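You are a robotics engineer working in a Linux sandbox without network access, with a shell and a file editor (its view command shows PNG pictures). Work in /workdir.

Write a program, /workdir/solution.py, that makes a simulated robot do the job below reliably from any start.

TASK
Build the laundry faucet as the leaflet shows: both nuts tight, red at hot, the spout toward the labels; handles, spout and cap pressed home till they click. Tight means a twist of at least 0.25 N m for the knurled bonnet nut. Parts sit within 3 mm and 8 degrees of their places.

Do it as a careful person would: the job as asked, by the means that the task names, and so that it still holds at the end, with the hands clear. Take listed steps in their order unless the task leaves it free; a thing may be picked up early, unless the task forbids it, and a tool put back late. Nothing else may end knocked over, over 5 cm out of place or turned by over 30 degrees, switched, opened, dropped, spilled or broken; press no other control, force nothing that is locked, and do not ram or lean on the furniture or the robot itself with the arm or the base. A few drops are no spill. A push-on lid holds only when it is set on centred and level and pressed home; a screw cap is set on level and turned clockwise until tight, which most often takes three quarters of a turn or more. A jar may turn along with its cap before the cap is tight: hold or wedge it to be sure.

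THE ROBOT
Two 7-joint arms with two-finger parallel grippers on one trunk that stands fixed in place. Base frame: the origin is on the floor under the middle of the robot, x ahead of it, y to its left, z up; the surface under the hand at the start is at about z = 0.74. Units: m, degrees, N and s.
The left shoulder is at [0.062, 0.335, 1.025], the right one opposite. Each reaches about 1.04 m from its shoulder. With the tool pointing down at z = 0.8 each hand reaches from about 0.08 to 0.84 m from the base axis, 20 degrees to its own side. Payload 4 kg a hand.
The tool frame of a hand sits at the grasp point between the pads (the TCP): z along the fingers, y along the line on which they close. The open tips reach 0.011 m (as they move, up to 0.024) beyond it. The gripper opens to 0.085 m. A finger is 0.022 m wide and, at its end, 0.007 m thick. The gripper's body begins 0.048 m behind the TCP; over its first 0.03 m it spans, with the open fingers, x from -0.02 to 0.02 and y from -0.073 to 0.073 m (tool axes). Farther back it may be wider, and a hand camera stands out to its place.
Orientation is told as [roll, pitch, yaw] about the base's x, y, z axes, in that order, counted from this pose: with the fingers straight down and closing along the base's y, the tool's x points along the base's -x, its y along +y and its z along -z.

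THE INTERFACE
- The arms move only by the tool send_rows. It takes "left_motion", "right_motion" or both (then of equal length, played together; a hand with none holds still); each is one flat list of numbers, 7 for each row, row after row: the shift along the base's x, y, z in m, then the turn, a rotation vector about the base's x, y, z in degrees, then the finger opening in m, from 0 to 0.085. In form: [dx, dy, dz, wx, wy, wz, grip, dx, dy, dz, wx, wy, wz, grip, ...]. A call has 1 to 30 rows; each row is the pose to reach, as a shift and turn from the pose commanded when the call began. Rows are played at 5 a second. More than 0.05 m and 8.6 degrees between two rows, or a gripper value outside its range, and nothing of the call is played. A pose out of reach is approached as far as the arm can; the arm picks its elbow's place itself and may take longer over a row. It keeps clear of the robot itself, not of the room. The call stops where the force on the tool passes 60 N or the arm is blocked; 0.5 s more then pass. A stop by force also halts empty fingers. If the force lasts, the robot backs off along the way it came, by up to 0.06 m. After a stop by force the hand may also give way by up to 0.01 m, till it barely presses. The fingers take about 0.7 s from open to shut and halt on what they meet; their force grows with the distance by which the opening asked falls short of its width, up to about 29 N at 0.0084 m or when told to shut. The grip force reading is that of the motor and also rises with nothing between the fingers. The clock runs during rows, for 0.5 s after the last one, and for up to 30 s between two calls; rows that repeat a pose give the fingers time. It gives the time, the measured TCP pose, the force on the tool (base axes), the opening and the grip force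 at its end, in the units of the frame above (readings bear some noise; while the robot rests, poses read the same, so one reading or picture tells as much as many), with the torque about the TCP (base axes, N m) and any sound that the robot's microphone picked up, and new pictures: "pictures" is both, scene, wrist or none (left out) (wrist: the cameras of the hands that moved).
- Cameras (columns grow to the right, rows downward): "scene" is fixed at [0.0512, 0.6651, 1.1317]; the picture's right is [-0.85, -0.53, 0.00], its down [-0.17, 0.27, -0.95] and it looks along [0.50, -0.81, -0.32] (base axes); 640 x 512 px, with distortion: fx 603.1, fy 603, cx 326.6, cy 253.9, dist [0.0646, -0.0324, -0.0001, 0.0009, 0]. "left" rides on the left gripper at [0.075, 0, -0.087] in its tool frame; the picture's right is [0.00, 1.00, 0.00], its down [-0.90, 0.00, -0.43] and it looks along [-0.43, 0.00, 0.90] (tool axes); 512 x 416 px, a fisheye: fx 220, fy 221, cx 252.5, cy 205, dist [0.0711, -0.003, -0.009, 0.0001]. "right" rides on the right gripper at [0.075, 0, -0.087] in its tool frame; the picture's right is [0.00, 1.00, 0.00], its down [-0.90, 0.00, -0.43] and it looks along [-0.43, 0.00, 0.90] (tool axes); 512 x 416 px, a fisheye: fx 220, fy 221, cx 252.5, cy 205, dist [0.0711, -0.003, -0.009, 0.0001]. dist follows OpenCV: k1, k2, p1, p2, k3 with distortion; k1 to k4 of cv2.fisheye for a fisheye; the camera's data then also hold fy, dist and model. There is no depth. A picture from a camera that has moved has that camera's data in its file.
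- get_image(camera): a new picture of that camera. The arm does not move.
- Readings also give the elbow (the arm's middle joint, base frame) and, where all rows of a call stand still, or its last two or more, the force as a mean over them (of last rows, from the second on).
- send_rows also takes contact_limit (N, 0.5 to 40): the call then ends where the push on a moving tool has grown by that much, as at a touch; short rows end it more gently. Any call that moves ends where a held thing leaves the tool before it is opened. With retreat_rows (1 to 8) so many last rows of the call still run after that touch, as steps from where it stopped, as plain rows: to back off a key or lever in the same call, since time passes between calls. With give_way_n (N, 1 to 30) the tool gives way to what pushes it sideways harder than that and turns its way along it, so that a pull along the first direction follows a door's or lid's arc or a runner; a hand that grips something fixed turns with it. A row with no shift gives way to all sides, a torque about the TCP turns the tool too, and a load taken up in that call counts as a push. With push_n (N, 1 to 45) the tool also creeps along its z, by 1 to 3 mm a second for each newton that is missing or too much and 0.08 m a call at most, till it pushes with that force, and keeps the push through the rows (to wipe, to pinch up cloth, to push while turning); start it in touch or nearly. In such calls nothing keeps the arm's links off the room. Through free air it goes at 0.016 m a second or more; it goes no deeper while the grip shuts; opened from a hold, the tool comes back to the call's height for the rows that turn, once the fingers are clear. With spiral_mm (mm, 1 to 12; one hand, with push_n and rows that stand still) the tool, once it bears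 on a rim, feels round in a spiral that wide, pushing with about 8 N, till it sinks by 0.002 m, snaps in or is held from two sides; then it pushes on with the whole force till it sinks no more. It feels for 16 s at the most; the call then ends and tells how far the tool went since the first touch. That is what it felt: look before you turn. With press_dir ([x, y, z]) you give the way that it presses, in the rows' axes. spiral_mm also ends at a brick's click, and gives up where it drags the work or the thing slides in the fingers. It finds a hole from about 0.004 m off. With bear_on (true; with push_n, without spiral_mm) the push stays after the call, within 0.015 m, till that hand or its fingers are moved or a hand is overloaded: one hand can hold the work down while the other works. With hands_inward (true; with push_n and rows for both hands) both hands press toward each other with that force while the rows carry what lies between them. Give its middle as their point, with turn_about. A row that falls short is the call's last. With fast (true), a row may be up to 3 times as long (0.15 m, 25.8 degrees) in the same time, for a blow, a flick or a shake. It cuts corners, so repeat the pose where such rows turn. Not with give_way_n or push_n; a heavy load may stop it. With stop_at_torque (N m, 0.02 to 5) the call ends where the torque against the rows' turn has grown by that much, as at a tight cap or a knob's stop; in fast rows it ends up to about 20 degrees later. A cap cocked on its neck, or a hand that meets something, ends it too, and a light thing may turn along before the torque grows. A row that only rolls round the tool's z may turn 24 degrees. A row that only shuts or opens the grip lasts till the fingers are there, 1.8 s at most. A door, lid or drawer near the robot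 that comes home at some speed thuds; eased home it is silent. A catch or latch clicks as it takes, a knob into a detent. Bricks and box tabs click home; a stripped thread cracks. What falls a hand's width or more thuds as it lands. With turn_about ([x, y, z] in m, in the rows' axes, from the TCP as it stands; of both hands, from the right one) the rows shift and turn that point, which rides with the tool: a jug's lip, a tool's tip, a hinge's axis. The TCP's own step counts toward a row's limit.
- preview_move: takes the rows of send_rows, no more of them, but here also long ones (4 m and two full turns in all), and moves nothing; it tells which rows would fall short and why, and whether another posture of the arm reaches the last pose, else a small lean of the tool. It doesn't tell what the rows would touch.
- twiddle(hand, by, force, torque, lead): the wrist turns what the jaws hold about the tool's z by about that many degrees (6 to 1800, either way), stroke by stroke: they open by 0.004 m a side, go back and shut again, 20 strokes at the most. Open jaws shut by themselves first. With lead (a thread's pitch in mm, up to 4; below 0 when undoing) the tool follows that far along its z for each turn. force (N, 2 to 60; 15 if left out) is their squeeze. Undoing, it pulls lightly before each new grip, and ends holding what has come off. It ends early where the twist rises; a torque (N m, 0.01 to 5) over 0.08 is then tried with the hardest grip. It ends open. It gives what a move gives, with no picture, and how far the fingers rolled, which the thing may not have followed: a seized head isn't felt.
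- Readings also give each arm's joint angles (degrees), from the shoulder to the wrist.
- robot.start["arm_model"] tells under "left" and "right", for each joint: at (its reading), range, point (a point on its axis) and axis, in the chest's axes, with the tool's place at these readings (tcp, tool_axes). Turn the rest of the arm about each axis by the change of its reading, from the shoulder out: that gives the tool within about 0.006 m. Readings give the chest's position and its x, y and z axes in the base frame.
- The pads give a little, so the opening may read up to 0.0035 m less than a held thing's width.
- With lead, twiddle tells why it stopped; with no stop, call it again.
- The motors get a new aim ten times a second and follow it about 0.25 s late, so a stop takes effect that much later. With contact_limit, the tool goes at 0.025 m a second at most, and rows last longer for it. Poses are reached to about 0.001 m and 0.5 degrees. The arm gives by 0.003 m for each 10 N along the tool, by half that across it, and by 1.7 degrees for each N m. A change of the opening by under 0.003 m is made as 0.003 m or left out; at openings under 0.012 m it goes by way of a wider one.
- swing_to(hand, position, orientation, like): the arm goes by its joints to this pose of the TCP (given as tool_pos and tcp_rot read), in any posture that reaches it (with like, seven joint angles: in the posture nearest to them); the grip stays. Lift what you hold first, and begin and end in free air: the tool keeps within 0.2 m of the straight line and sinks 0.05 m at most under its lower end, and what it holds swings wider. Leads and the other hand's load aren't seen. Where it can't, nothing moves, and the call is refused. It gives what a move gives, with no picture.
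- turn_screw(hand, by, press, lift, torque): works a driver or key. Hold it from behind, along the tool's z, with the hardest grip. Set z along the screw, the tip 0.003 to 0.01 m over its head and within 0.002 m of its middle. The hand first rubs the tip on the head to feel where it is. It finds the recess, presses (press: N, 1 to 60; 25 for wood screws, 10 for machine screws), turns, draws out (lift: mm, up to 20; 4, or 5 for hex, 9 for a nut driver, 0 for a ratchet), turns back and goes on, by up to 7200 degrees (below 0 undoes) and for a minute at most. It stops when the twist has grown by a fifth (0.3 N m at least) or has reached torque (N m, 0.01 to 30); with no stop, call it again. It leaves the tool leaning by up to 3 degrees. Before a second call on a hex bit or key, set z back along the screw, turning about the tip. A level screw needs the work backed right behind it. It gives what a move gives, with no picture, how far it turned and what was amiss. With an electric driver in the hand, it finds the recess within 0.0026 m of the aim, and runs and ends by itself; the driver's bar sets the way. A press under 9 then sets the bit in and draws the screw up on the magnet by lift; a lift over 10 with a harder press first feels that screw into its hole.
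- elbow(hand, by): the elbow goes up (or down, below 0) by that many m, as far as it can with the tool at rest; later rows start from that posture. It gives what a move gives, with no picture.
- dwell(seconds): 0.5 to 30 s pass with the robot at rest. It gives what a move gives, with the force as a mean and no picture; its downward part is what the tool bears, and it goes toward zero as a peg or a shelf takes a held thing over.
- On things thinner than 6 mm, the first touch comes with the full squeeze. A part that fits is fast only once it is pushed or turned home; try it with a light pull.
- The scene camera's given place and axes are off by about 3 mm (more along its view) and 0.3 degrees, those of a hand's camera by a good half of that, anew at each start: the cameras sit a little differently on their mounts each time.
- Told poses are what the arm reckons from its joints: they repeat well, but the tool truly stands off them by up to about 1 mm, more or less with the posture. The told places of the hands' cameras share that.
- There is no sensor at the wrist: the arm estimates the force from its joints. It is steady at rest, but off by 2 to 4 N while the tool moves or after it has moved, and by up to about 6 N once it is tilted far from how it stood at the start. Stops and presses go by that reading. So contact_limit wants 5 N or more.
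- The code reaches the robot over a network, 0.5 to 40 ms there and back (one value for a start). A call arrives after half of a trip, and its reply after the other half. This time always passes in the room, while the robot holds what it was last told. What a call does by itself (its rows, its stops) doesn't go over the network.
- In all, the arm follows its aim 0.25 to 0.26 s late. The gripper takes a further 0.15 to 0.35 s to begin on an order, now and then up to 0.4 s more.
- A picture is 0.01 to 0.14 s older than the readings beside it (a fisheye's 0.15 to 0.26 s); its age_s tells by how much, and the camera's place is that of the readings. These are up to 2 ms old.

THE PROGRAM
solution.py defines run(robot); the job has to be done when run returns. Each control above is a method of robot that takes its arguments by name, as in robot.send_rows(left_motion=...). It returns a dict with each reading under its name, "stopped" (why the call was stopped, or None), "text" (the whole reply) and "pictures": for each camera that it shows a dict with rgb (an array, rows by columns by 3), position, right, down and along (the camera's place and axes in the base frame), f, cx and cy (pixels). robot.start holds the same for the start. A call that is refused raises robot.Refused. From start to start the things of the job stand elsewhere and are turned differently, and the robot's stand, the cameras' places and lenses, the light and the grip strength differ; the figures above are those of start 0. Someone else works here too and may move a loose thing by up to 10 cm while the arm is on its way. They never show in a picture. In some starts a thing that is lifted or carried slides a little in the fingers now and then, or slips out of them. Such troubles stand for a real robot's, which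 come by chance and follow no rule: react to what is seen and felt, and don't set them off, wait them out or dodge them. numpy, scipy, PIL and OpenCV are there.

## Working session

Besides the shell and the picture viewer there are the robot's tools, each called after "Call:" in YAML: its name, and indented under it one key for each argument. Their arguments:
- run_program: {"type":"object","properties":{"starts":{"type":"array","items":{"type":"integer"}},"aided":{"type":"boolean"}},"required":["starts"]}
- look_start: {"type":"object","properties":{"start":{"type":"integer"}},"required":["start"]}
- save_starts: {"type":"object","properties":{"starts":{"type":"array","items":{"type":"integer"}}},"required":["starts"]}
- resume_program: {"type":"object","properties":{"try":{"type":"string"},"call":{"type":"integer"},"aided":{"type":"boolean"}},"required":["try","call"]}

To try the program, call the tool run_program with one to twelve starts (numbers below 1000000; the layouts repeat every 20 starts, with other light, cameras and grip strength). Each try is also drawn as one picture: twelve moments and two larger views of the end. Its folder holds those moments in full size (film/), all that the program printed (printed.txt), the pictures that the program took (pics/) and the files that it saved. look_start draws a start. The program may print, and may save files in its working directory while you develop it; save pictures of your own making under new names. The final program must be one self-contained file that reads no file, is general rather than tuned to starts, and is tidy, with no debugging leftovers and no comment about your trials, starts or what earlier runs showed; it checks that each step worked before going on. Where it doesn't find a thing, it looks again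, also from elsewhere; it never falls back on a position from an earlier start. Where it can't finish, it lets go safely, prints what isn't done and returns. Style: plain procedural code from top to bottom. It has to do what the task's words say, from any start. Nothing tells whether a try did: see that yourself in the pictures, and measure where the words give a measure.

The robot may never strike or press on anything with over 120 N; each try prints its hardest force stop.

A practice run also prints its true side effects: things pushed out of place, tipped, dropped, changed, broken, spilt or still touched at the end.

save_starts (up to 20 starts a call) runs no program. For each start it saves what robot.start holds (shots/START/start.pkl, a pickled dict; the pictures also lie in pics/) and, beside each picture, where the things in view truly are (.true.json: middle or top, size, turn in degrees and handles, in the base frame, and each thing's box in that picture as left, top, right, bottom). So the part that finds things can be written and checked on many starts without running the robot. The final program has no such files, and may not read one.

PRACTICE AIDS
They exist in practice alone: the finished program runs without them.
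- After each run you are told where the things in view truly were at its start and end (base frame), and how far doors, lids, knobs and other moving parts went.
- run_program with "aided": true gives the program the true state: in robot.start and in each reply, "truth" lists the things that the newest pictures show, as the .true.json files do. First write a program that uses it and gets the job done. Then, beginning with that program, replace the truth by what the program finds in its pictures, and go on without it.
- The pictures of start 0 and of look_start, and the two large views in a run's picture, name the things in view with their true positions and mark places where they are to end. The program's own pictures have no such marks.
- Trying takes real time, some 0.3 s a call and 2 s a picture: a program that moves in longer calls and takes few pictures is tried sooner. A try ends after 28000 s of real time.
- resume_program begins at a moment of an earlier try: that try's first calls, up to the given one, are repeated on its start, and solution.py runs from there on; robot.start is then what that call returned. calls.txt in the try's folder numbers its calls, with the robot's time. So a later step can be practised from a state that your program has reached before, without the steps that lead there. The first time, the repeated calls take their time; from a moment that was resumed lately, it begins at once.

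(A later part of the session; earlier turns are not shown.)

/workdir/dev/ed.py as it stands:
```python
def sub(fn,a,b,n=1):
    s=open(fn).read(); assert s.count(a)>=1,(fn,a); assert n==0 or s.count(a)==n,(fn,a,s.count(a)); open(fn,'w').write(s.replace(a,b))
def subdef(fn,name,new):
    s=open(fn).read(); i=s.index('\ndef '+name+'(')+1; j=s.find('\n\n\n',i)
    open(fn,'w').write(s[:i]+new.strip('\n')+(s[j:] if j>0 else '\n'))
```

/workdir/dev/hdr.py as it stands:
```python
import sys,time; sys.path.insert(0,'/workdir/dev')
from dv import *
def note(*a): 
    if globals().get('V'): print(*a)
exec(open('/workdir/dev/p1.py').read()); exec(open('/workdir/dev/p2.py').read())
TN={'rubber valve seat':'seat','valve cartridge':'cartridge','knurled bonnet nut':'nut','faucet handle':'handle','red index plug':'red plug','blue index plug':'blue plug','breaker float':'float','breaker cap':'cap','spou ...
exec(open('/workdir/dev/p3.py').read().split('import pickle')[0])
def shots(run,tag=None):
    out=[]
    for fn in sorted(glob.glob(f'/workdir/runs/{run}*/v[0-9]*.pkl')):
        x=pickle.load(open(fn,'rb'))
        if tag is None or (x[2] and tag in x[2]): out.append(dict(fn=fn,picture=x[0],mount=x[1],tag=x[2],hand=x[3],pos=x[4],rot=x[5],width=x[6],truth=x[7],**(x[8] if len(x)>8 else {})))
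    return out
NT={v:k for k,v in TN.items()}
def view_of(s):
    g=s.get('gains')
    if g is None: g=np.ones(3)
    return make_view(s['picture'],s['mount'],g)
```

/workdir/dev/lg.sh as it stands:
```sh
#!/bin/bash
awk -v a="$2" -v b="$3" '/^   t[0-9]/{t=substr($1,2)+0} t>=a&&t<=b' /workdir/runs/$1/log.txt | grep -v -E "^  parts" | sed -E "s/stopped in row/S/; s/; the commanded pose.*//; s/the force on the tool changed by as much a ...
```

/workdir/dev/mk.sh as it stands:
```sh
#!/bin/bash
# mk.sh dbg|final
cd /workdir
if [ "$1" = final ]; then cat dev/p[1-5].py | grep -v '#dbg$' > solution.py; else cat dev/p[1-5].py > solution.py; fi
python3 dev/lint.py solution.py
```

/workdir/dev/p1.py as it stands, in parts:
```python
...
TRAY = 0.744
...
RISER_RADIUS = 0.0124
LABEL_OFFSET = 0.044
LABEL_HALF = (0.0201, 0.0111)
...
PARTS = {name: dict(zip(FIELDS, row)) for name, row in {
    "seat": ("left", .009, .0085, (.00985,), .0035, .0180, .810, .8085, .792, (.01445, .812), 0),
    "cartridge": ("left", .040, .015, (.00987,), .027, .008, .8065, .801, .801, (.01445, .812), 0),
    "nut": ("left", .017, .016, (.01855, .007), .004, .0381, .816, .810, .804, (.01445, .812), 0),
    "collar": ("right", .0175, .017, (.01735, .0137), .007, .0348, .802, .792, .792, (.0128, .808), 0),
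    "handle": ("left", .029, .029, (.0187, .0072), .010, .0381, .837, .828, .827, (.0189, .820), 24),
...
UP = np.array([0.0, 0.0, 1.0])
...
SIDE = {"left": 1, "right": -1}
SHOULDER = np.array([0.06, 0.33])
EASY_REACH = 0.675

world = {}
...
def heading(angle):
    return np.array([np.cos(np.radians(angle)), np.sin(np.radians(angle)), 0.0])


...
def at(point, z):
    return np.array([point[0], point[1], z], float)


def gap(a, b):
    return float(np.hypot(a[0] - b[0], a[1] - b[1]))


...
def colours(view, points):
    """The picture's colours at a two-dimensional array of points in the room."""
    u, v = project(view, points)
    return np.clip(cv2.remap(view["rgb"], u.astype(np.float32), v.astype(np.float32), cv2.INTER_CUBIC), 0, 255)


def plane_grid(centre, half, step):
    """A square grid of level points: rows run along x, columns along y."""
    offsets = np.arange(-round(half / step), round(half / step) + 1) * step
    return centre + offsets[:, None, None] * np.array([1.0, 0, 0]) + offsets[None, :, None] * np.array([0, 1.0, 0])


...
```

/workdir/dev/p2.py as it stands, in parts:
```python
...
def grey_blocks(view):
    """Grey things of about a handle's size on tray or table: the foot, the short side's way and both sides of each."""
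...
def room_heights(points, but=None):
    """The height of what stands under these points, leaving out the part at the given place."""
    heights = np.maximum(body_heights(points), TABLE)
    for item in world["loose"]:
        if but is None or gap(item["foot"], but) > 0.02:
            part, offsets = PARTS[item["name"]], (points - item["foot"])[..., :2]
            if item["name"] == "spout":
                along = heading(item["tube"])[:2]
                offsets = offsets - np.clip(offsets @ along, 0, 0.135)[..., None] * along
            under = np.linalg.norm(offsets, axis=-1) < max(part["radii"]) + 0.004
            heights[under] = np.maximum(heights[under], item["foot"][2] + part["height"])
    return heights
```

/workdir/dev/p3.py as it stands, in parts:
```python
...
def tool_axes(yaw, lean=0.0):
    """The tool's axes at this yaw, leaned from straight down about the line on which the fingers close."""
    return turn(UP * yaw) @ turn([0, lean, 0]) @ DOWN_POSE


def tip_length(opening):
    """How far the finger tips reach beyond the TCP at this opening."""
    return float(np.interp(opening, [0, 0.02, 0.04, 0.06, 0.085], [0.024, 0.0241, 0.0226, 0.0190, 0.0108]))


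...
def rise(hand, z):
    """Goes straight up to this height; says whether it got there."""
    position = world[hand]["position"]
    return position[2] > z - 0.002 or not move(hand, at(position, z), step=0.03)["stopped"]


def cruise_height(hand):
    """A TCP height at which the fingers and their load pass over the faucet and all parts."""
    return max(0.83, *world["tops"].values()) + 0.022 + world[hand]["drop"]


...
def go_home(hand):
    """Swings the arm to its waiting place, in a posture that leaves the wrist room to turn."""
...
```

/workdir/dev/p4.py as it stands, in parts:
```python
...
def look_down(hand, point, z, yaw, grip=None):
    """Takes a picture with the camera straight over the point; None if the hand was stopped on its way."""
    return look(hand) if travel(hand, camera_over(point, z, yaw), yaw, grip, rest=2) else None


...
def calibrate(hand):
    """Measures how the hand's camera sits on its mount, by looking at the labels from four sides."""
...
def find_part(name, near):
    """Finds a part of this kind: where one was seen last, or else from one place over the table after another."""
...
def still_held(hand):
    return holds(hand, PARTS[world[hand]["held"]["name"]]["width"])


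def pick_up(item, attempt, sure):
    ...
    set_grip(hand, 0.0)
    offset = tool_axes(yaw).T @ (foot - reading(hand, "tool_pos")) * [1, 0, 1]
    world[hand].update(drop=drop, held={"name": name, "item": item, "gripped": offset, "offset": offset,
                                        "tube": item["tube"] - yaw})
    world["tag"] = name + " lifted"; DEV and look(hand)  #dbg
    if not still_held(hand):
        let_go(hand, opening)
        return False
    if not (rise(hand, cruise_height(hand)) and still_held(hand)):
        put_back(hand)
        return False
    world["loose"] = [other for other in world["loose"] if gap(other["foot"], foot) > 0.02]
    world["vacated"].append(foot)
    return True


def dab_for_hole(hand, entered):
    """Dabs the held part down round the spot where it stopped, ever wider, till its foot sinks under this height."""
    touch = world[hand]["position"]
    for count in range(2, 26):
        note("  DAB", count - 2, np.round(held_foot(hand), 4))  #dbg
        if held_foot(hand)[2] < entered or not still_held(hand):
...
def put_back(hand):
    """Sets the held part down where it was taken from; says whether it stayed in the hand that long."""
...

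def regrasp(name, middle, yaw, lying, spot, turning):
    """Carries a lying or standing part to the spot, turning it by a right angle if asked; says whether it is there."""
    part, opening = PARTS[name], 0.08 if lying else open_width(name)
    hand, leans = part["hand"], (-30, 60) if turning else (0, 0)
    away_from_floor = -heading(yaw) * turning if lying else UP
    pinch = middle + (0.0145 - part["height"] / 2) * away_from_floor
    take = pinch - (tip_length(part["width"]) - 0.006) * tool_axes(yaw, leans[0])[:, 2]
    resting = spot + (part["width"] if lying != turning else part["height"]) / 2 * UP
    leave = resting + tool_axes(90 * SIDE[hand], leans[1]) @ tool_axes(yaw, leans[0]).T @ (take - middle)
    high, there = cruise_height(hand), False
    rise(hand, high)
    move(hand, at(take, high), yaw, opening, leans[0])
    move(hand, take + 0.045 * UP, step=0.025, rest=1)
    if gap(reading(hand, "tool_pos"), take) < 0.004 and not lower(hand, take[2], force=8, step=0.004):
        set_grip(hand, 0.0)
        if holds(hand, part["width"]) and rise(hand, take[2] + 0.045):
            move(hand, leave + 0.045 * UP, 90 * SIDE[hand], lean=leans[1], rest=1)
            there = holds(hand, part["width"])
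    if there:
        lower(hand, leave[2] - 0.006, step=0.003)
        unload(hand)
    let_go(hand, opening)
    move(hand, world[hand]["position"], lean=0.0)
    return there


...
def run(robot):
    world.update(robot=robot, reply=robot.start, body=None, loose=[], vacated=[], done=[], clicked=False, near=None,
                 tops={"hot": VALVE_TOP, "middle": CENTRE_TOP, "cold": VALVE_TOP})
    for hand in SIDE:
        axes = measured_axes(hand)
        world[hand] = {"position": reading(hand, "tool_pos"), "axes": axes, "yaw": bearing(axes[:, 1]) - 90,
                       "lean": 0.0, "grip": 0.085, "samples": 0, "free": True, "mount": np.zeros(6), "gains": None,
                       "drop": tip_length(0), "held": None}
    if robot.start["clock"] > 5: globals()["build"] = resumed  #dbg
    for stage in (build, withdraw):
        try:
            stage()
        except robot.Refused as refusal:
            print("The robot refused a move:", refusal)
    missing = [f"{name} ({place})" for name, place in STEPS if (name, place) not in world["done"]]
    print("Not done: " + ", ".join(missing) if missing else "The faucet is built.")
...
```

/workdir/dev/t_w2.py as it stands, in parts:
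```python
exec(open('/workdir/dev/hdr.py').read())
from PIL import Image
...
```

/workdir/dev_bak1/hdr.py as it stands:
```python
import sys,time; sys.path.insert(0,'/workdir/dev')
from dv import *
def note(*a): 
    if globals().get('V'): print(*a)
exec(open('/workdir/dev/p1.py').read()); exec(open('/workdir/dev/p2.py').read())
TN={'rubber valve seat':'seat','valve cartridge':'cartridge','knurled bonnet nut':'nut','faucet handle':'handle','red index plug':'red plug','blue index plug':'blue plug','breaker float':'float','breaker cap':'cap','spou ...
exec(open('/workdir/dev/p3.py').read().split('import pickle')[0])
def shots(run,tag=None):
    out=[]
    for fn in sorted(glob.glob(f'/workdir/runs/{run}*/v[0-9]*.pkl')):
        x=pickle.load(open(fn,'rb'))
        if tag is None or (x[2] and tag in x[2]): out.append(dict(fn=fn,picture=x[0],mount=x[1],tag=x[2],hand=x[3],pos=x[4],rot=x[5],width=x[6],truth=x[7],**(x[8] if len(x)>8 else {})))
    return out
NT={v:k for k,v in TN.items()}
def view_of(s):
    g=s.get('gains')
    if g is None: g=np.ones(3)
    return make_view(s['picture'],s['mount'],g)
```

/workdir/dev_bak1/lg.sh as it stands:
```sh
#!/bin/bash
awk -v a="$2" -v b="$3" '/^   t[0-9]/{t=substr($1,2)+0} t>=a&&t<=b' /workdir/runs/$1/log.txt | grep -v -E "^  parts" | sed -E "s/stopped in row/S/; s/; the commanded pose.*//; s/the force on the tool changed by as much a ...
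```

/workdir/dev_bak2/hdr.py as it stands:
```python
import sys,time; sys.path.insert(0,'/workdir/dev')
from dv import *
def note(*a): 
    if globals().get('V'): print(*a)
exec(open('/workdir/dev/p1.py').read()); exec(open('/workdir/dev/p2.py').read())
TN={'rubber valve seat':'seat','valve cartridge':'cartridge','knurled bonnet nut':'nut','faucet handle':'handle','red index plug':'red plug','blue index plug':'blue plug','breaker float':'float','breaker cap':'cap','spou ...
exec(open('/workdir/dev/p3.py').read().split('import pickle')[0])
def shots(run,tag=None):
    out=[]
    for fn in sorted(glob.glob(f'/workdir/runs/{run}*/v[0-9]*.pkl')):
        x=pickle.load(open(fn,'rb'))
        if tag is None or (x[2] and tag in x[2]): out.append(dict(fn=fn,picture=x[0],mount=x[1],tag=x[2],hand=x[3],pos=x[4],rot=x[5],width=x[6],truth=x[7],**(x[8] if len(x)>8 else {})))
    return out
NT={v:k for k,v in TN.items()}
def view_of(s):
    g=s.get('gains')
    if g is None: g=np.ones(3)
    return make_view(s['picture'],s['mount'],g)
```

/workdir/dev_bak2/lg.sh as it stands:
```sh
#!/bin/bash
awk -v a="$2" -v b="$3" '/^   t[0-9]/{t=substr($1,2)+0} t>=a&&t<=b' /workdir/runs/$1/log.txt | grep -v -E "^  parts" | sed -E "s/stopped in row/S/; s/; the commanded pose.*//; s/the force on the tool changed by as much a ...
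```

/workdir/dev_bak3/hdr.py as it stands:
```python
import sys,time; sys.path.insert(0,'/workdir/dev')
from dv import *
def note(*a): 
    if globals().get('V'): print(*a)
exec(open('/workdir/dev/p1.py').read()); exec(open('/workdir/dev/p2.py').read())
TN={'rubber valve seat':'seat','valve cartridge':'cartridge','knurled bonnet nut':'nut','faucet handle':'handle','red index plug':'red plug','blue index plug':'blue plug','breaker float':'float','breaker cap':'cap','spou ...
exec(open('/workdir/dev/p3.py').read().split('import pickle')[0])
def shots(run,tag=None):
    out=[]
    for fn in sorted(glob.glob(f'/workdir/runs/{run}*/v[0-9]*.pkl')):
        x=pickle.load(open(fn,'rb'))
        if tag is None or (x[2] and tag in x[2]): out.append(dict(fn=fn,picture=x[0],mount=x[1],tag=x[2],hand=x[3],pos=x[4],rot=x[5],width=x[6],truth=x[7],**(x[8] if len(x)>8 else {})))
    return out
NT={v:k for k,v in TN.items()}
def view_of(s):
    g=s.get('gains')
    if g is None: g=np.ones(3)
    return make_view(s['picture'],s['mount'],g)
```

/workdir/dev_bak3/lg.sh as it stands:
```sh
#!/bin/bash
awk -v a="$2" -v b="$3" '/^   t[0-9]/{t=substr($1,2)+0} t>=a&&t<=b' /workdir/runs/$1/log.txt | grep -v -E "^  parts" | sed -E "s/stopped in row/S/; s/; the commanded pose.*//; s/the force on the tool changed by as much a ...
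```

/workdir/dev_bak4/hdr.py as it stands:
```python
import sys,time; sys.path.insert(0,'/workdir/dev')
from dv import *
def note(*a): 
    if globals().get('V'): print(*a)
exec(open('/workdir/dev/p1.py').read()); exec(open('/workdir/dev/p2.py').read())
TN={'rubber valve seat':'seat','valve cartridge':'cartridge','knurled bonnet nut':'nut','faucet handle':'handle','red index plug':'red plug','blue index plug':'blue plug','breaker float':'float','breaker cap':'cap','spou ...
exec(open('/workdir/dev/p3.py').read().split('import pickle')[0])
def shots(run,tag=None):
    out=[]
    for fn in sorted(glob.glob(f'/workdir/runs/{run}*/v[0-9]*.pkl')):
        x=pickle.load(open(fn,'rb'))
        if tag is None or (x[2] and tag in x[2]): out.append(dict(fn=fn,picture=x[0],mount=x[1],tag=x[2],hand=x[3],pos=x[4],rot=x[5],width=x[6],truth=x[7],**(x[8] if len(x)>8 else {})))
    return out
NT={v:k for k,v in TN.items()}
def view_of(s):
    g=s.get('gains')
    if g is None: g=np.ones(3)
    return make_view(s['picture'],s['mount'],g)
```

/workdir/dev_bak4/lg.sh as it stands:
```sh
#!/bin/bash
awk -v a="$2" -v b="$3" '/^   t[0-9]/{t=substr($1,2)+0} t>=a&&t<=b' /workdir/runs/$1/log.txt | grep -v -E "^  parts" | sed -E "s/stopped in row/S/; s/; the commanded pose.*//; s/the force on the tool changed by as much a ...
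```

View /workdir/dev/o.png

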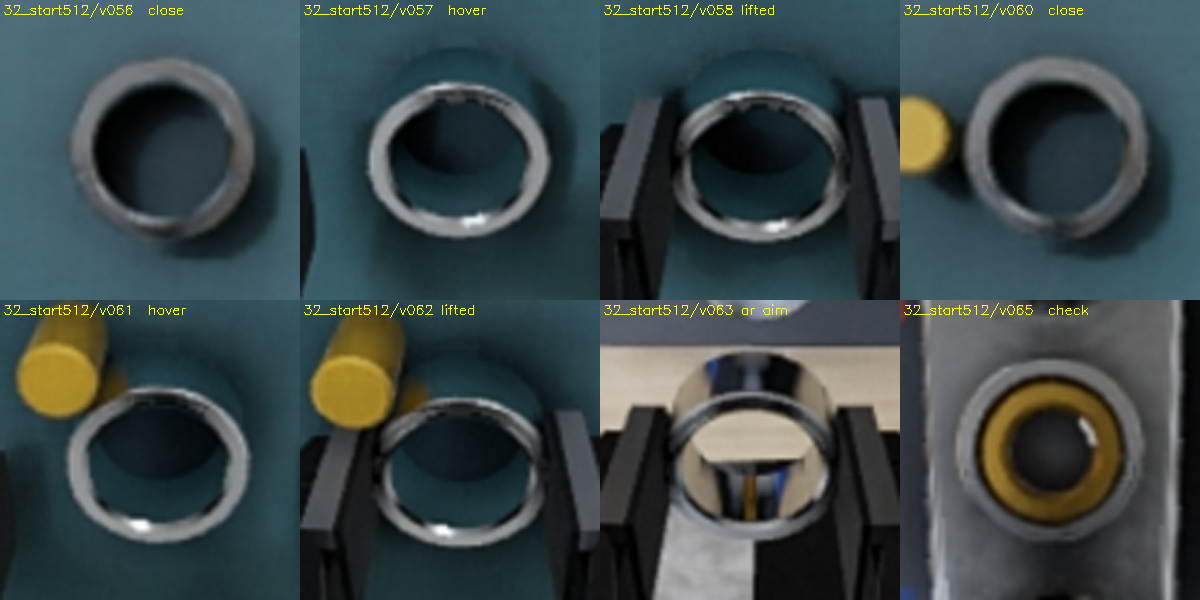

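```bash
cd /workdir; python3 - <<'EOF'
exec(open('dev/ed.py').read())
f='dev/p3.py'
subdef(f,'overlap','''
def overlap(position, yaw, opening, but=None, lean=0.0):
    """How far the fingers, the gripper and the camera at this pose would reach into things, summed."""
    half, tip = opening / 2, tip_length(opening)
    fingers = ((half, tip), (half + 0.008, tip), (half + 0.018, -0.005), (half + 0.028, -0.03), (0.073, -0.048))
    outline = [(x, side * y, z) for side in (-1, 1) for x in (-0.011, 0, 0.011) for y, z in fingers]
    outline += [(x, y, -0.055) for x in (0.03, 0.055, 0.08, 0.105) for y in (-0.025, 0, 0.025)]
    outline += [(-0.045, y, z) for y in (-0.04, -0.02, 0, 0.02, 0.04) for z in np.arange(-0.08, -0.21, -0.02)]
    points = position + np.array(outline) @ tool_axes(yaw, lean).T
    return float(np.maximum(room_heights(points, but) + 0.002 - points[:, 2], 0).sum())
''')
f='dev/p2.py'
sub(f,'for item in world["loose"]:\n        if but','for item in world["loose"] + world["stands"]:\n        if but')
f='dev/p4.py'
sub(f,'''    if not (rise(hand, cruise_height(hand)) and still_held(hand)):
        put_back(hand)
        return False
    world["loose"] = [other for other in world["loose"] if gap(other["foot"], foot) > 0.02]
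    world["vacated"].append(foot)
    return True
''','''    world["loose"] = [other for other in world["loose"] if gap(other["foot"], foot) > 0.02]
    if name == "spout":
        world["stands"] = [dict(item, foot=foot + (STAND_HEIGHT - part["height"]) * UP)]
    elif attempt == 0 or not world[hand]["vacated"]:
        world[hand]["vacated"].append(foot)
    if rise(hand, cruise_height(hand)) and still_held(hand):
        return True
    put_back(hand)
    return False
''')
sub(f,'loose=[], vacated=[], done','loose=[], stands=[], done')
sub(f,'"drop": tip_length(0), "held": None}','"drop": tip_length(0), "held": None, "vacated": []}')
sub('dev/p1.py','LABEL_OFFSET = 0.044','STAND_HEIGHT = 0.032\nLABEL_OFFSET = 0.044')
sub('dev/p1.py','EASY_REACH = 0.675','EASY_REACH = 0.675\nTUMBLE = (-30.0, 60.0)')
sub(f,'''def regrasp(name, middle, yaw, lying, spot, turning):''','''def regrasp(name, middle, yaw, lying, spot, facing, turning):''')
sub(f,'(-30, 60) if turning','TUMBLE if turning')
sub(f,'tool_axes(90 * SIDE[hand], leans[1])','tool_axes(facing, leans[1])')
sub(f,'UP, 90 * SIDE[hand], lean=leans[1]','UP, facing, lean=leans[1]')
EOF
cat > dev/h6.py <<'EOF'
def staged():
    hand="right"
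    TN={"cap":"breaker cap","collar":"spout collar"}
    def tr(n): return [t for t in world["robot"].get_image(camera=hand)["truth"] if t["name"]==TN[n]][0]
    for h in SIDE: go_home(h)
    calibrate(hand)
    for name,facing in (("cap",-180),("collar",-180)):
        item=find_part(name,None); spot=item["foot"]; h=PARTS[name]["height"]
        world["loose"]=[o for o in world["loose"] if gap(o["foot"],spot)>0.02]
        if name=="cap": spot2=spot+np.array([0.03,-0.035,0])
        else: spot2=spot+np.array([-0.01,-0.02,0])
        print(name,[(y,round(overlap(spot2+0.03*UP,y,0.05,None,-30),3),round(overlap(spot2+0.03*UP,y,0.05,None,60),3)) for y in (-90,-135,-180,-225,-270)])
        facing=min((-180,-150,-210,-120,-240,-90),key=lambda y:round(overlap(spot2+0.03*UP,y,0.05,None,-30)+overlap(spot2+0.03*UP,y,0.05,None,60),3))
        regrasp(name,spot+h/2*UP,-90,False,spot2,-90,False)
        lying=False; middle=spot2+h/2*UP
        for k in range(2 if name=="cap" else 1):
            ok=regrasp(name,middle,facing,lying,spot2,facing,True); lying=not lying
            for z,yaw in ((0.99,-90),(0.93,-90),(0.88,-120),(0.86,-90),(0.86,-170)):
                world["tag"]=f"stage {name} {k}"; look_down(hand,spot2+(0.05 if z>0.95 else 0)*heading(40),z,yaw)
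            t=tr(name); print(name,facing,ok,t["centre"],t["tilt"],t["yaw"],t["size"]); middle=np.array(t["centre"])
        world["loose"].append(dict(name=name,foot=at(middle,TRAY),tube=0,score=0))
build=staged
EOF
sed 's/$/  #dbg/' dev/h6.py > dev/p5.py; dev/mk.sh dbg
```

```text
unused top: []
run UNDEFINED {'resumed'}
1269 lines; long: []
```

Call:
run_program:
  starts: [1016,1022,1014,1021]
  aided: true

```text
start 1016: the program ran to its end; ended at 157 s after 112 calls; force stops 0; side effects: none; picture: runs/035_start1016/film.png
truly, at the start (base frame, m): faucet body middle [0.623, -0.052, 0.776], turned -97.0 degrees; rubber valve seat middle [0.465, 0.315, 0.748], turned -95.0 degrees; valve cartridge middle [0.53, 0.309, 0.764], turned -95.0 degrees; red index plug middle [0.438, -0.293, 0.752], turned -87.0 degrees; rubber valve seat middle [0.457, 0.231, 0.748], turned -95.0 degrees; valve cartridge middle [0.522, 0.225, 0.764], turned -95.0 degrees; blue index plug middle [0.441, -0.353, 0.752], turned -87.0 degrees; spout collar middle [0.643, -0.293, 0.753], turned -87.0 degrees; breaker float middle [0.573, -0.296, 0.755], turned -87.0 degrees; knurled bonnet nut middle [0.598, 0.303, 0.752], turned -95.0 degrees; faucet handle middle [0.672, 0.296, 0.758], turned -95.0 degrees; knurled bonnet nut middle [0.59, 0.218, 0.752], turned -95.0 degrees; faucet handle middle [0.665, 0.211, 0.758], turned -95.0 degrees; swing spout middle [0.578, -0.426, 0.786], turned -87.0 degrees; breaker cap middle [0.504, -0.315, 0.76], turned -87.0 degrees; teal valve tray middle [0.567, 0.271, 0.746], turned -95.0 degrees
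truly, at the end (base frame, m): faucet body middle [0.623, -0.052, 0.776], turned -97.0 degrees; rubber valve seat middle [0.465, 0.315, 0.748], turned -95.0 degrees; valve cartridge middle [0.53, 0.309, 0.764], turned -95.0 degrees; red index plug middle [0.438, -0.293, 0.752], turned -87.0 degrees; rubber valve seat middle [0.457, 0.231, 0.748], turned -95.0 degrees; valve cartridge middle [0.522, 0.225, 0.764], turned -95.0 degrees; blue index plug middle [0.441, -0.353, 0.752], turned -87.0 degrees; spout collar middle [0.647, -0.295, 0.753], turned -100.0 degrees; breaker float middle [0.573, -0.296, 0.755], turned -87.0 degrees; knurled bonnet nut middle [0.598, 0.303, 0.752], turned -95.0 degrees; faucet handle middle [0.672, 0.296, 0.758], turned -95.0 degrees; knurled bonnet nut middle [0.59, 0.218, 0.752], turned -95.0 degrees; faucet handle middle [0.665, 0.211, 0.758], turned -95.0 degrees; swing spout middle [0.578, -0.426, 0.786], turned -87.0 degrees; breaker cap middle [0.532, -0.349, 0.76], turned -103.0 degrees; teal spout tray middle [0.546, -0.358, 0.757], turned -87.0 degrees
cap [(-90, 0.0, 0.275), (-135, 0.009, 0.151), (-180, 0.043, 0.022), (-225, 0.274, 0.0), (-270, 0.253, 0.0)]
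cap -180 True [0.533, -0.347, 0.76] 90 -89.0 [0.031, 0.031, 0.032]
cap -180 True [0.532, -0.349, 0.76] 180 -103.0 [0.031, 0.031, 0.032]
collar [(-90, 0.0, 0.18), (-135, 0.0, 0.26), (-180, 0.0, 0.315), (-225, 0.0, 0.096), (-270, 0.262, 0.0)]
collar -210 False [0.647, -0.295, 0.753] 0 -100.0 [0.035, 0.035, 0.018]
Not done: seat (hot), seat (cold), cartridge (hot), cartridge (cold), nut (hot), nut (cold), collar (middle), handle (hot), handle (cold), red plug (hot), blue plug (cold), spout (middle), float (middle), cap (middle)

start 1022: the program ran to its end; ended at 64 s after 41 calls; force stops 0; side effects: tap hood is still touched; hand towel is still touched; picture: runs/035_start1022/film.png
truly, at the start (base frame, m): faucet body middle [0.593, 0.004, 0.776], turned 88.0 degrees; rubber valve seat middle [0.44, 0.35, 0.748], turned -94.0 degrees; valve cartridge middle [0.504, 0.345, 0.764], turned -94.0 degrees; red index plug middle [0.462, -0.179, 0.752], turned -95.0 degrees; rubber valve seat middle [0.434, 0.265, 0.748], turned -94.0 degrees; valve cartridge middle [0.499, 0.261, 0.764], turned -94.0 degrees; blue index plug middle [0.457, -0.239, 0.752], turned -95.0 degrees; spout collar middle [0.665, -0.206, 0.753], turned -95.0 degrees; breaker float middle [0.595, -0.2, 0.755], turned -95.0 degrees; knurled bonnet nut middle [0.572, 0.341, 0.752], turned -94.0 degrees; faucet handle middle [0.647, 0.336, 0.758], turned -94.0 degrees; knurled bonnet nut middle [0.567, 0.256, 0.752], turned -94.0 degrees; faucet handle middle [0.642, 0.251, 0.758], turned -94.0 degrees; swing spout middle [0.583, -0.33, 0.786], turned -95.0 degrees; breaker cap middle [0.524, -0.21, 0.76], turned -95.0 degrees; teal valve tray middle [0.542, 0.308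, 0.746], turned -94.0 degrees
truly, at the end (base frame, m): faucet body middle [0.593, 0.004, 0.776], turned 88.0 degrees; rubber valve seat middle [0.44, 0.35, 0.748], turned -94.0 degrees; valve cartridge middle [0.504, 0.345, 0.764], turned -94.0 degrees; red index plug middle [0.462, -0.179, 0.752], turned -95.0 degrees; rubber valve seat middle [0.434, 0.265, 0.748], turned -94.0 degrees; valve cartridge middle [0.499, 0.261, 0.764], turned -94.0 degrees; blue index plug middle [0.457, -0.239, 0.752], turned -95.0 degrees; spout collar middle [0.665, -0.206, 0.753], turned -95.0 degrees; breaker float middle [0.595, -0.2, 0.755], turned -95.0 degrees; knurled bonnet nut middle [0.572, 0.341, 0.752], turned -94.0 degrees; faucet handle middle [0.647, 0.336, 0.758], turned -94.0 degrees; knurled bonnet nut middle [0.567, 0.256, 0.752], turned -94.0 degrees; faucet handle middle [0.642, 0.251, 0.758], turned -94.0 degrees; swing spout middle [0.583, -0.33, 0.786], turned -95.0 degrees; breaker cap middle [0.572, -0.239, 0.847], turned -44.0 degrees; teal spout tray middle [0.56, -0.258, 0.757], turned -95.0 degrees
cap [(-90, 0.0, 0.02), (-135, 0.0, 0.0), (-180, 0.009, 0.0), (-225, 0.061, 0.0), (-270, 0.0, 0.0)]
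The robot refused a move: row 1 steps farther than a row can; nothing moved
The robot refused a move: row 1 steps farther than a row can; nothing moved
Not done: seat (hot), seat (cold), cartridge (hot), cartridge (cold), nut (hot), nut (cold), collar (middle), handle (hot), handle (cold), red plug (hot), blue plug (cold), spout (middle), float (middle), cap (middle)

start 1014: the program ran to its end; ended at 179 s after 117 calls; force stops 0; side effects: none; picture: runs/035_start1014/film.png
truly, at the start (base frame, m): faucet body middle [0.521, -0.016, 0.776], turned 104.0 degrees; rubber valve seat middle [0.433, 0.299, 0.748], turned -94.0 degrees; valve cartridge middle [0.498, 0.295, 0.764], turned -94.0 degrees; red index plug middle [0.438, -0.253, 0.752], turned -82.0 degrees; rubber valve seat middle [0.427, 0.215, 0.748], turned -94.0 degrees; valve cartridge middle [0.492, 0.21, 0.764], turned -94.0 degrees; blue index plug middle [0.446, -0.312, 0.752], turned -82.0 degrees; spout collar middle [0.643, -0.235, 0.753], turned -82.0 degrees; breaker float middle [0.573, -0.244, 0.755], turned -82.0 degrees; knurled bonnet nut middle [0.566, 0.29, 0.752], turned -94.0 degrees; faucet handle middle [0.641, 0.284, 0.758], turned -94.0 degrees; knurled bonnet nut middle [0.56, 0.205, 0.752], turned -94.0 degrees; faucet handle middle [0.635, 0.2, 0.758], turned -94.0 degrees; swing spout middle [0.589, -0.373, 0.786], turned -82.0 degrees; breaker cap middle [0.506, -0.269, 0.76], turned -82.0 degrees; teal valve tray middle [0.535, 0.257, 0.746], turned -94.0 degrees
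truly, at the end (base frame, m): faucet body middle [0.521, -0.016, 0.776], turned 104.0 degrees; rubber valve seat middle [0.433, 0.299, 0.748], turned -94.0 degrees; valve cartridge middle [0.498, 0.295, 0.764], turned -94.0 degrees; red index plug middle [0.438, -0.253, 0.752], turned -82.0 degrees; rubber valve seat middle [0.427, 0.215, 0.748], turned -94.0 degrees; valve cartridge middle [0.492, 0.21, 0.764], turned -94.0 degrees; blue index plug middle [0.446, -0.312, 0.752], turned -82.0 degrees; spout collar middle [0.625, -0.233, 0.762], turned -89.0 degrees; breaker float middle [0.593, -0.189, 0.755], turned -82.0 degrees; knurled bonnet nut middle [0.566, 0.29, 0.752], turned -94.0 degrees; faucet handle middle [0.641, 0.284, 0.758], turned -94.0 degrees; knurled bonnet nut middle [0.56, 0.205, 0.752], turned -94.0 degrees; faucet handle middle [0.635, 0.2, 0.758], turned -94.0 degrees; swing spout middle [0.589, -0.373, 0.786], turned -82.0 degrees; breaker cap middle [0.676, -0.27, 0.759], turned -90.0 degrees; teal spout tray middle [0.552, -0.308, 0.757], turned -82.0 degrees
cap [(-90, 0.0, 0.158), (-135, 0.0, 0.305), (-180, 0.0, 0.0), (-225, 0.0, 0.0), (-270, 0.057, 0.0)]
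cap -180 False [0.506, -0.269, 0.76] 0 -82.0 [0.031, 0.031, 0.032]
cap -180 True [0.676, -0.27, 0.759] 90 -90.0 [0.031, 0.031, 0.032]
collar [(-90, 0.0, 0.277), (-135, 0.005, 0.05), (-180, 0.0, 0.0), (-225, 0.0, 0.0), (-270, 0.122, 0.0)]
collar -180 True [0.625, -0.233, 0.762] 90 -89.0 [0.035, 0.035, 0.018]
Not done: seat (hot), seat (cold), cartridge (hot), cartridge (cold), nut (hot), nut (cold), collar (middle), handle (hot), handle (cold), red plug (hot), blue plug (cold), spout (middle), float (middle), cap (middle)

start 1021: the program ran to its end; ended at 140 s after 106 calls; force stops 0; side effects: none; picture: runs/035_start1021/film.png
truly, at the start (base frame, m): faucet body middle [0.424, -0.089, 0.776], turned 1.0 degrees; rubber valve seat middle [0.357, 0.219, 0.748], turned -91.0 degrees; valve cartridge middle [0.422, 0.218, 0.764], turned -91.0 degrees; red index plug middle [0.358, -0.311, 0.752], turned -101.0 degrees; rubber valve seat middle [0.355, 0.134, 0.748], turned -91.0 degrees; valve cartridge middle [0.42, 0.133, 0.764], turned -91.0 degrees; blue index plug middle [0.347, -0.37, 0.752], turned -101.0 degrees; spout collar middle [0.558, -0.359, 0.753], turned -101.0 degrees; breaker float middle [0.489, -0.346, 0.755], turned -101.0 degrees; knurled bonnet nut middle [0.49, 0.216, 0.752], turned -91.0 degrees; faucet handle middle [0.565, 0.215, 0.758], turned -91.0 degrees; knurled bonnet nut middle [0.488, 0.131, 0.752], turned -91.0 degrees; faucet handle middle [0.563, 0.13, 0.758], turned -91.0 degrees; swing spout middle [0.463, -0.473, 0.786], turned -101.0 degrees; breaker cap middle [0.417, -0.347, 0.76], turned -101.0 degrees; teal spout tray middle [0.448, -0.399, 0.757], turned -101.0 degrees
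truly, at the end (base frame, m): faucet body middle [0.424, -0.089, 0.776], turned 1.0 degrees; rubber valve seat middle [0.357, 0.219, 0.748], turned -91.0 degrees; valve cartridge middle [0.422, 0.218, 0.764], turned -91.0 degrees; red index plug middle [0.358, -0.311, 0.752], turned -101.0 degrees; rubber valve seat middle [0.355, 0.134, 0.748], turned -91.0 degrees; valve cartridge middle [0.42, 0.133, 0.764], turned -91.0 degrees; blue index plug middle [0.347, -0.37, 0.752], turned -101.0 degrees; spout collar middle [0.56, -0.358, 0.753], turned -101.0 degrees; breaker float middle [0.489, -0.346, 0.755], turned -101.0 degrees; knurled bonnet nut middle [0.49, 0.216, 0.752], turned -91.0 degrees; faucet handle middle [0.565, 0.215, 0.758], turned -91.0 degrees; knurled bonnet nut middle [0.488, 0.131, 0.752], turned -91.0 degrees; faucet handle middle [0.563, 0.13, 0.758], turned -91.0 degrees; swing spout middle [0.463, -0.473, 0.786], turned -101.0 degrees; breaker cap middle [0.44, -0.385, 0.76], turned -120.0 degrees; teal spout tray middle [0.448, -0.399, 0.757], turned -101.0 degrees
cap [(-90, 0.0, 0.02), (-135, 0.0, 0.0), (-180, 0.009, 0.0), (-225, 0.061, 0.0), (-270, 0.0, 0.0)]
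cap -210 True [0.44, -0.385, 0.76] 90 -120.0 [0.031, 0.031, 0.032]
cap -210 False [0.44, -0.385, 0.76] 90 -120.0 [0.031, 0.031, 0.032]
collar [(-90, 0.0, 0.2), (-135, 0.0, 0.385), (-180, 0.0, 0.003), (-225, 0.0, 0.0), (-270, 0.118, 0.0)]
collar -210 False [0.56, -0.358, 0.753] 0 -101.0 [0.035, 0.035, 0.018]
Not done: seat (hot), seat (cold), cartridge (hot), cartridge (cold), nut (hot), nut (cold), collar (middle), handle (hot), handle (cold), red plug (hot), blue plug (cold), spout (middle), float (middle), cap (middle)
```

```bash
cd /workdir; dev/lg.sh 035_start1022 40 70 | cut -c1-330; echo; dev/lg.sh 035_start1014 48 75 | cut -c1-300; echo; grep -E "short|block|stopped" runs/035_start1021/log.txt runs/035_start1016/log.txt | cut -c1-420
```

```text
 t40.4 r [ 523.7 -210.1 776. ] e [0.1 0.4 0.2] [0.1, 0.0, -90.1] F [1.4, -1.4, 1.9] w 0.0501 0.0 {CL: 8} 
 t41.7 r [ 523.6 -210. 775.9] e [-0. 0.5 0.1] [0.1, 0.0, -90.1] F [1.5, -1.5, 1.9] w 0.0309 28.8 
 t42.6 r [ 523.7 -210.8 820.6] e [ 0.1 -0.3 -0.2] [0.1, 0.0, -90.1] F [1.2, -0.4, 0.0] w 0.0309 29.2 
 t43.7 r [ 553.6 -245.4 820.8] e [0. 0.1 0. ] [0.1, 0.0, -90.1] F [1.3, -0.9, 1.7] w 0.0309 28.8 
 t48.0 r [ 553.4 -245.6 775.6] e [-0.2 -0.1 5.8] [0.1, 0.0, -90.1] F [0.0, -1.3, 2.1] w 0.0309 28.6 {CL: 6.0} S 18 TOUCH
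 t49.3 r [ 553.4 -245.6 775.6] e [-0.2 -0.1 0. ] [0.1, 0.0, -90.1] F [0.5, -1.1, 1.4] w 0.0501 0.0 
 t50.6 r [ 553.2 -245.5 876.7] e [-0.4 -0. 0.7] [0.2, 0.0, -90.1] F [1.9, -0.9, 1.6] w 0.0501 0.1 
 t51.3 r [ 553.2 -245.5 876.4] e [-0.3 -0. 0.3] [0.1, 0.0, -90.1] F [2.0, -1.0, 1.6] w 0.0501 0.1 
 t53.0 r [ 557.7 -237.5 876.2] e [-0.2 0.5 0.2] [-0.1, -30.0, -119.9] F [0.4, -2.9, 2.8] w 0.0501 0.1 
 t54.3 r [ 557.7 -238.1 817.7] e [-0.2 -0.1 -0.8] [-0.3, -30.1, -119.7] F [0.2, -2.8, 1.8] w 0.0501 0.1 
 t57.2 r [ 558.1 -238. 772.9] e [ 0.2 0. -0.6] [-0.3, -30.1, -119.7] F [0.5, -3.5, 2.6] w 0.0501 0.1 {CL: 8} 
 t58.9 r [ 558.1 -238.1 772.8] e [ 0.2 -0.1 -0.7] [-0.3, -30.1, -119.7] F [0.4, -3.6, 2.7] w 0.0309 29.2 
 t59.8 r [ 557.8 -238.3 818.7] e [-0.1 -0.3 0.2] [-0.4, -30.0, -119.7] F [1.2, -2.7, 1.7] w 0.0309 29.0 
 t64.3 r [ 564.8 -248.1 857.5] e [18. 9.1 44.5] [17.9, 48.6, -102.1] F [1.8, 1.4, -3.6] w 0.0303 29.1 the right upper arm leant on something, up to 196 N hardest press of base, trunk or arm so far: 135 N stops so far: 1 S 13 the a

 t49.1 r [ 683.2 -271.7 819.7] e [ 0.1 0. 46.2] [-0.1, -20.9, -153.3] F [0.0, 0.1, 0.9] w 0.0 24.9 
 t50.5 r [ 683.2 -271.7 819.7] e [ 0.1 0. 46.2] [-0.1, -20.9, -153.3] F [0.2, 0.0, 0.9] w 0.0504 0.0 
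 t56.5 r [ 681.4 -272. 853.1] e [ -1.7 -0.3 -22.9] [0.4, -20.5, -153.2] F [0.6, -0.9, -0.6] w 0.0504 0.0 
 t58.5 r [ 681.8 -272.5 863.8] e [ 0.4 -0.5 -12.2] [0.4, -20.1, -153.2] F [1.6, 0.5, -0.5] w 0.0504 0.1 
 t60.3 r [ 681.7 -272.6 865.2] e [-0.1 -0.1 1.4] [0.3, -0.1, -153.2] F [0.1, 1.8, -0.7] w 0.0504 0.0 
 t61.0 r [ 681.6 -272.5 875.6] e [-0.1 0.1 -0.4] [-0.2, 0.0, -152.7] F [-1.3, 1.2, -0.7] w 0.0504 0.0 
 t63.7 r [ 713.3 -313.8 989.6] e [-0.2 0.5 -0.4] [0.0, 0.2, -90.1] F [-1.1, -0.3, -0.8] w 0.0504 0.1 
 shot 8 stage cap 0
 t65.2 r [ 674.8 -346.3 930. ] e [-0.4 0.2 0. ] [0.0, 0.2, -90.2] F [-0.2, 1.9, -0.3] w 0.0504 0.1 
 shot 9 stage cap 0
 t66.9 r [ 638.1 -336.4 879.8] e [ 0.4 0. -0.2] [-0.2, -0.1, -119.9] F [-0.2, -0.1, 0.8] w 0.0504 0.1 
 shot 10 stage cap 0
 t68.3 r [ 675. -346.9 876. ] e [-0.2 -0.4 0. ] [-0.2, -0.1, -90.0] F [-0.6, 1.7, 0.8] w 0.0504 0.0 
 t69.4 r [ 675. -346.4 859.3] e [-0.2 0.1 -0.7] [-0.1, -0.1, -90.2] F [-0.2, 0.9, 1.0] w 0.0504 0.2 
 shot 11 stage cap 0
 t70.2 r [ 675.4 -346.3 875.8] e [ 0.2 0.2 -0.2] [-0.1, -0.1, -90.2] F [-0.8, 1.8, -0.8] w 0.0504 0.0 
 t72.9 r [ 601.1 -284.3 876.3] e [-0.2 0.2 0.3] [0.0, 0.3, -170.1] F [0.1, 1.9, -2.1] w 0.0504 0.0 
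 t74.1 r [ 601.4 -284.6 859.6] e [ 0.1 -0.1 -0.4] [0.0, 0.1, -169.9] F [0.3, 0.4, 0.3] w 0.0504 0.1 
 shot 12 stage cap 0
 t74.9 r [ 600.6 -284.6 876.3] e [-0.7 -0.1 0.3] [0.0, 0.1, -169.9] F [-0.9, 1.0, -3.9] w 0.0504 0.1 

runs/035_start1021/log.txt:   t49.1 r [ 448.2 -382.7  775.5] e [0.  0.1 5.7] [-0.1, 0.1, -90.0] F [2.3, -0.7, 0.3] w 0.0304 31.9 {'contact_limit': 6.0} stopped in row 17 (right hand): the force on the tool changed by as much as was asked; the commanded pose now lies on the row's line, as far along as the tool got
runs/035_start1021/log.txt:   t69.7 r [ 441.9 -378.9  778.4] e [ 0.5  0.3 16.4] [-0.2, 34.3, 149.8] F [-0.5, -2.6, -1.2] w 0.0304 32.0 {'contact_limit': 6.0} stopped in row 15 (right hand): the force on the tool changed by as much as was asked; the commanded pose now lies on the row's line, as far along as the tool got
runs/035_start1021/log.txt:   t89.9 r [ 446.7 -387.9  782.2] e [0.5 0.6 7.2] [0.4, -29.6, 149.8] F [0.6, 0.4, -0.8] w 0.0804 0.0 {'contact_limit': 8} stopped in row 12 (right hand): the force on the tool changed by as much as was asked; the commanded pose now lies on the row's line, as far along as the tool got
runs/035_start1021/log.txt:   t117.8 r [ 556.2 -382.5  783.2] e [ 0.5  0.6 10. ] [-0.3, -30.0, 150.4] F [0.1, -0.6, -0.7] w 0.0544 0.1 {'contact_limit': 8} stopped in row 12 (right hand): the force on the tool changed by as much as was asked; the commanded pose now lies on the row's line, as far along as the tool got
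runs/035_start1016/log.txt:   t45.9 r [ 535.5 -350.3  784.5] e [ 0.4 -0.2 14.7] [-0.1, 0.1, -89.9] F [0.7, 0.0, -1.8] w 0.0307 26.0 {'contact_limit': 6.0} stopped in row 15 (right hand): the force on the tool changed by as much as was asked; the commanded pose now lies on the row's line, as far along as the tool got
runs/035_start1016/log.txt:   t66.7 r [ 525.8 -349.9  773.8] e [ 1.   0.4 11.8] [0.4, 47.5, -179.6] F [0.0, 1.1, 2.1] w 0.0307 25.6 {'contact_limit': 6.0} stopped in row 16 (right hand): the force on the tool changed by as much as was asked; the commanded pose now lies on the row's line, as far along as the tool got
runs/035_start1016/log.txt:   t103.0 r [ 524.4 -349.4  770.3] e [0.7 0.4 9.2] [-0.2, 45.5, 179.7] F [1.0, 1.0, 1.6] w 0.0307 25.8 {'contact_limit': 6.0} stopped in row 17 (right hand): the force on the tool changed by as much as was asked; the commanded pose now lies on the row's line, as far along as the tool got
```

View /workdir/runs/035_start1022/film.png

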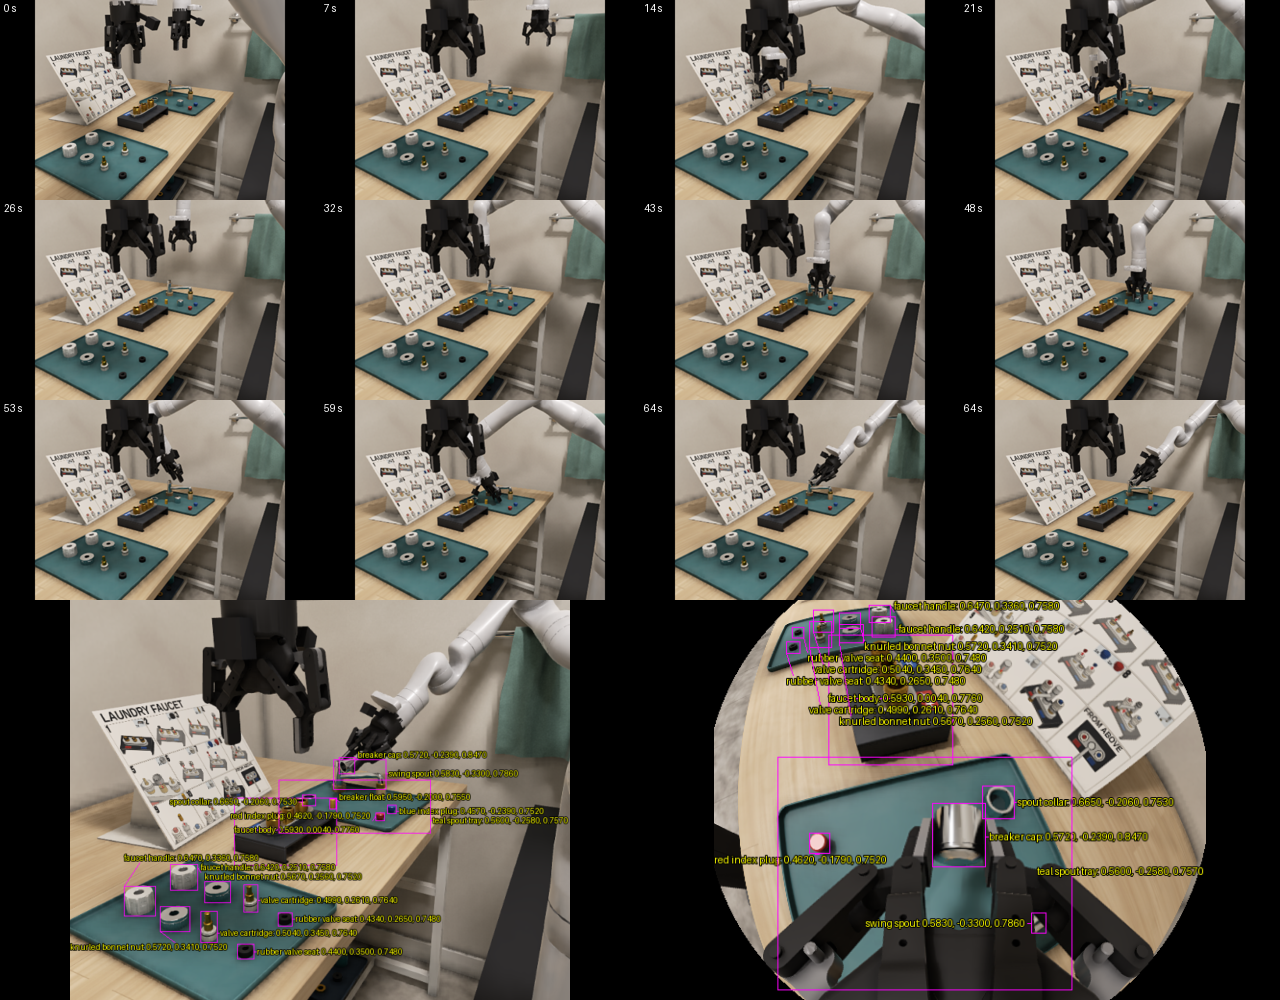

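```bash
cd /workdir; cat > dev/t_w3.py <<'EOF'
exec(open('/workdir/dev/hdr.py').read())
from PIL import Image
world.update(body=None,tops={},done=[])
ims=[]
for s in shots(sys.argv[1],'stage'):
    world['body']=s['body']
    v=view_of(s)
    for t in s['truth']:
        if t['name'] in ('breaker cap','spout collar') and t['tilt']>45 and gap(t['centre'],v['origin'])<0.07:
            g=plane_grid(at(t['centre'],TRAY+.017),0.03,0.0003); im=colours(v,g).astype(np.uint8).copy()
            bl=[b for b in grey_blocks(v) if gap(b[0],t['centre'])<.03]
            print(s['fn'][-22:],t['name'],t['tilt'],t['yaw'],round(s['pos'][2],2),[(np.round((b[0]-t['centre'])[:2]*1e3,1).tolist(),round(b[1]),np.round(b[2]*1e3).tolist()) for b in bl])
            cv2.putText(im,s['fn'][-13:-4],(3,12),0,.4,(255,255,0),1); ims.append(im)
while len(ims)%7: ims.append(ims[0]*0)
Image.fromarray(np.vstack([np.hstack(ims[i:i+7]) for i in range(0,len(ims),7)])).save('/workdir/dev/o.png')
EOF
python3 dev/t_w3.py 035
```

```text
035_start1014/v013.pkl breaker cap 90 -90.0 0.99 [([2.3, 0.5], 90, [24.0, 30.0])]
035_start1014/v014.pkl breaker cap 90 -90.0 0.93 [([3.0, 1.2], 90, [25.0, 30.0])]
035_start1014/v015.pkl breaker cap 90 -90.0 0.88 [([3.2, 0.7], 90, [25.0, 30.0])]
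035_start1014/v016.pkl breaker cap 90 -90.0 0.86 [([3.9, 0.9], 90, [25.0, 31.0])]
035_start1014/v017.pkl breaker cap 90 -90.0 0.86 [([3.5, 0.4], 90, [25.0, 31.0])]
035_start1014/v020.pkl spout collar 90 -89.0 0.99 [([0.5, 0.8], 0, [20.0, 29.0])]
035_start1014/v020.pkl breaker cap 90 -90.0 0.99 [([3.5, 0.3], 90, [26.0, 30.0])]
035_start1014/v021.pkl spout collar 90 -89.0 0.93 [([2.2, -0.1], 0, [21.0, 26.0])]
035_start1014/v021.pkl breaker cap 90 -90.0 0.93 [([6.2, -0.1], 90, [26.0, 31.0])]
035_start1014/v022.pkl spout collar 90 -89.0 0.88 [([2.6, 1.6], 0, [20.0, 28.0])]
035_start1014/v022.pkl breaker cap 90 -90.0 0.88 [([6.6, 0.1], 90, [25.0, 32.0])]
035_start1014/v023.pkl spout collar 90 -89.0 0.86 []
035_start1014/v023.pkl breaker cap 90 -90.0 0.86 [([7.2, -0.2], 90, [25.0, 32.0])]
035_start1014/v024.pkl spout collar 90 -89.0 0.86 [([2.1, -0.3], 0, [20.0, 27.0])]
035_start1014/v024.pkl breaker cap 90 -90.0 0.86 [([6.6, -0.3], 90, [25.0, 33.0])]
035_start1016/v009.pkl breaker cap 90 -89.0 0.99 [([2.4, 0.8], 90, [27.0, 32.0])]
035_start1016/v010.pkl breaker cap 90 -89.0 0.93 [([5.1, 0.8], 90, [24.0, 31.0])]
035_start1016/v011.pkl breaker cap 90 -89.0 0.88 [([4.4, 0.9], 90, [25.0, 30.0])]
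035_start1016/v012.pkl breaker cap 90 -89.0 0.86 [([3.9, 1.5], 90, [24.0, 31.0])]
035_start1016/v013.pkl breaker cap 90 -89.0 0.86 [([4.7, 1.5], 90, [22.0, 31.0])]
035_start1016/v016.pkl breaker cap 180 -103.0 0.93 [([-1.8, -0.7], 0, [33.0, 33.0])]
035_start1016/v017.pkl breaker cap 180 -103.0 0.93 [([-1.3, -1.3], 63, [33.0, 34.0])]
035_start1016/v018.pkl breaker cap 180 -103.0 0.86 [([8.5, -2.7], 135, [21.0, 30.0])]
035_start1021/v011.pkl breaker cap 90 -120.0 0.93 [([1.7, 0.3], 60, [27.0, 33.0])]
035_start1021/v012.pkl breaker cap 90 -120.0 0.93 [([2.7, 0.1], 60, [26.0, 33.0])]
035_start1021/v013.pkl breaker cap 90 -120.0 0.86 [([4.6, 0.4], 61, [25.0, 32.0])]
035_start1021/v016.pkl breaker cap 90 -120.0 0.92 [([1.9, -0.2], 60, [26.0, 33.0])]
035_start1021/v017.pkl breaker cap 90 -120.0 0.92 [([2.8, 0.5], 63, [25.0, 33.0])]
035_start1021/v018.pkl breaker cap 90 -120.0 0.86 [([4.0, 0.4], 61, [26.0, 32.0])]
```

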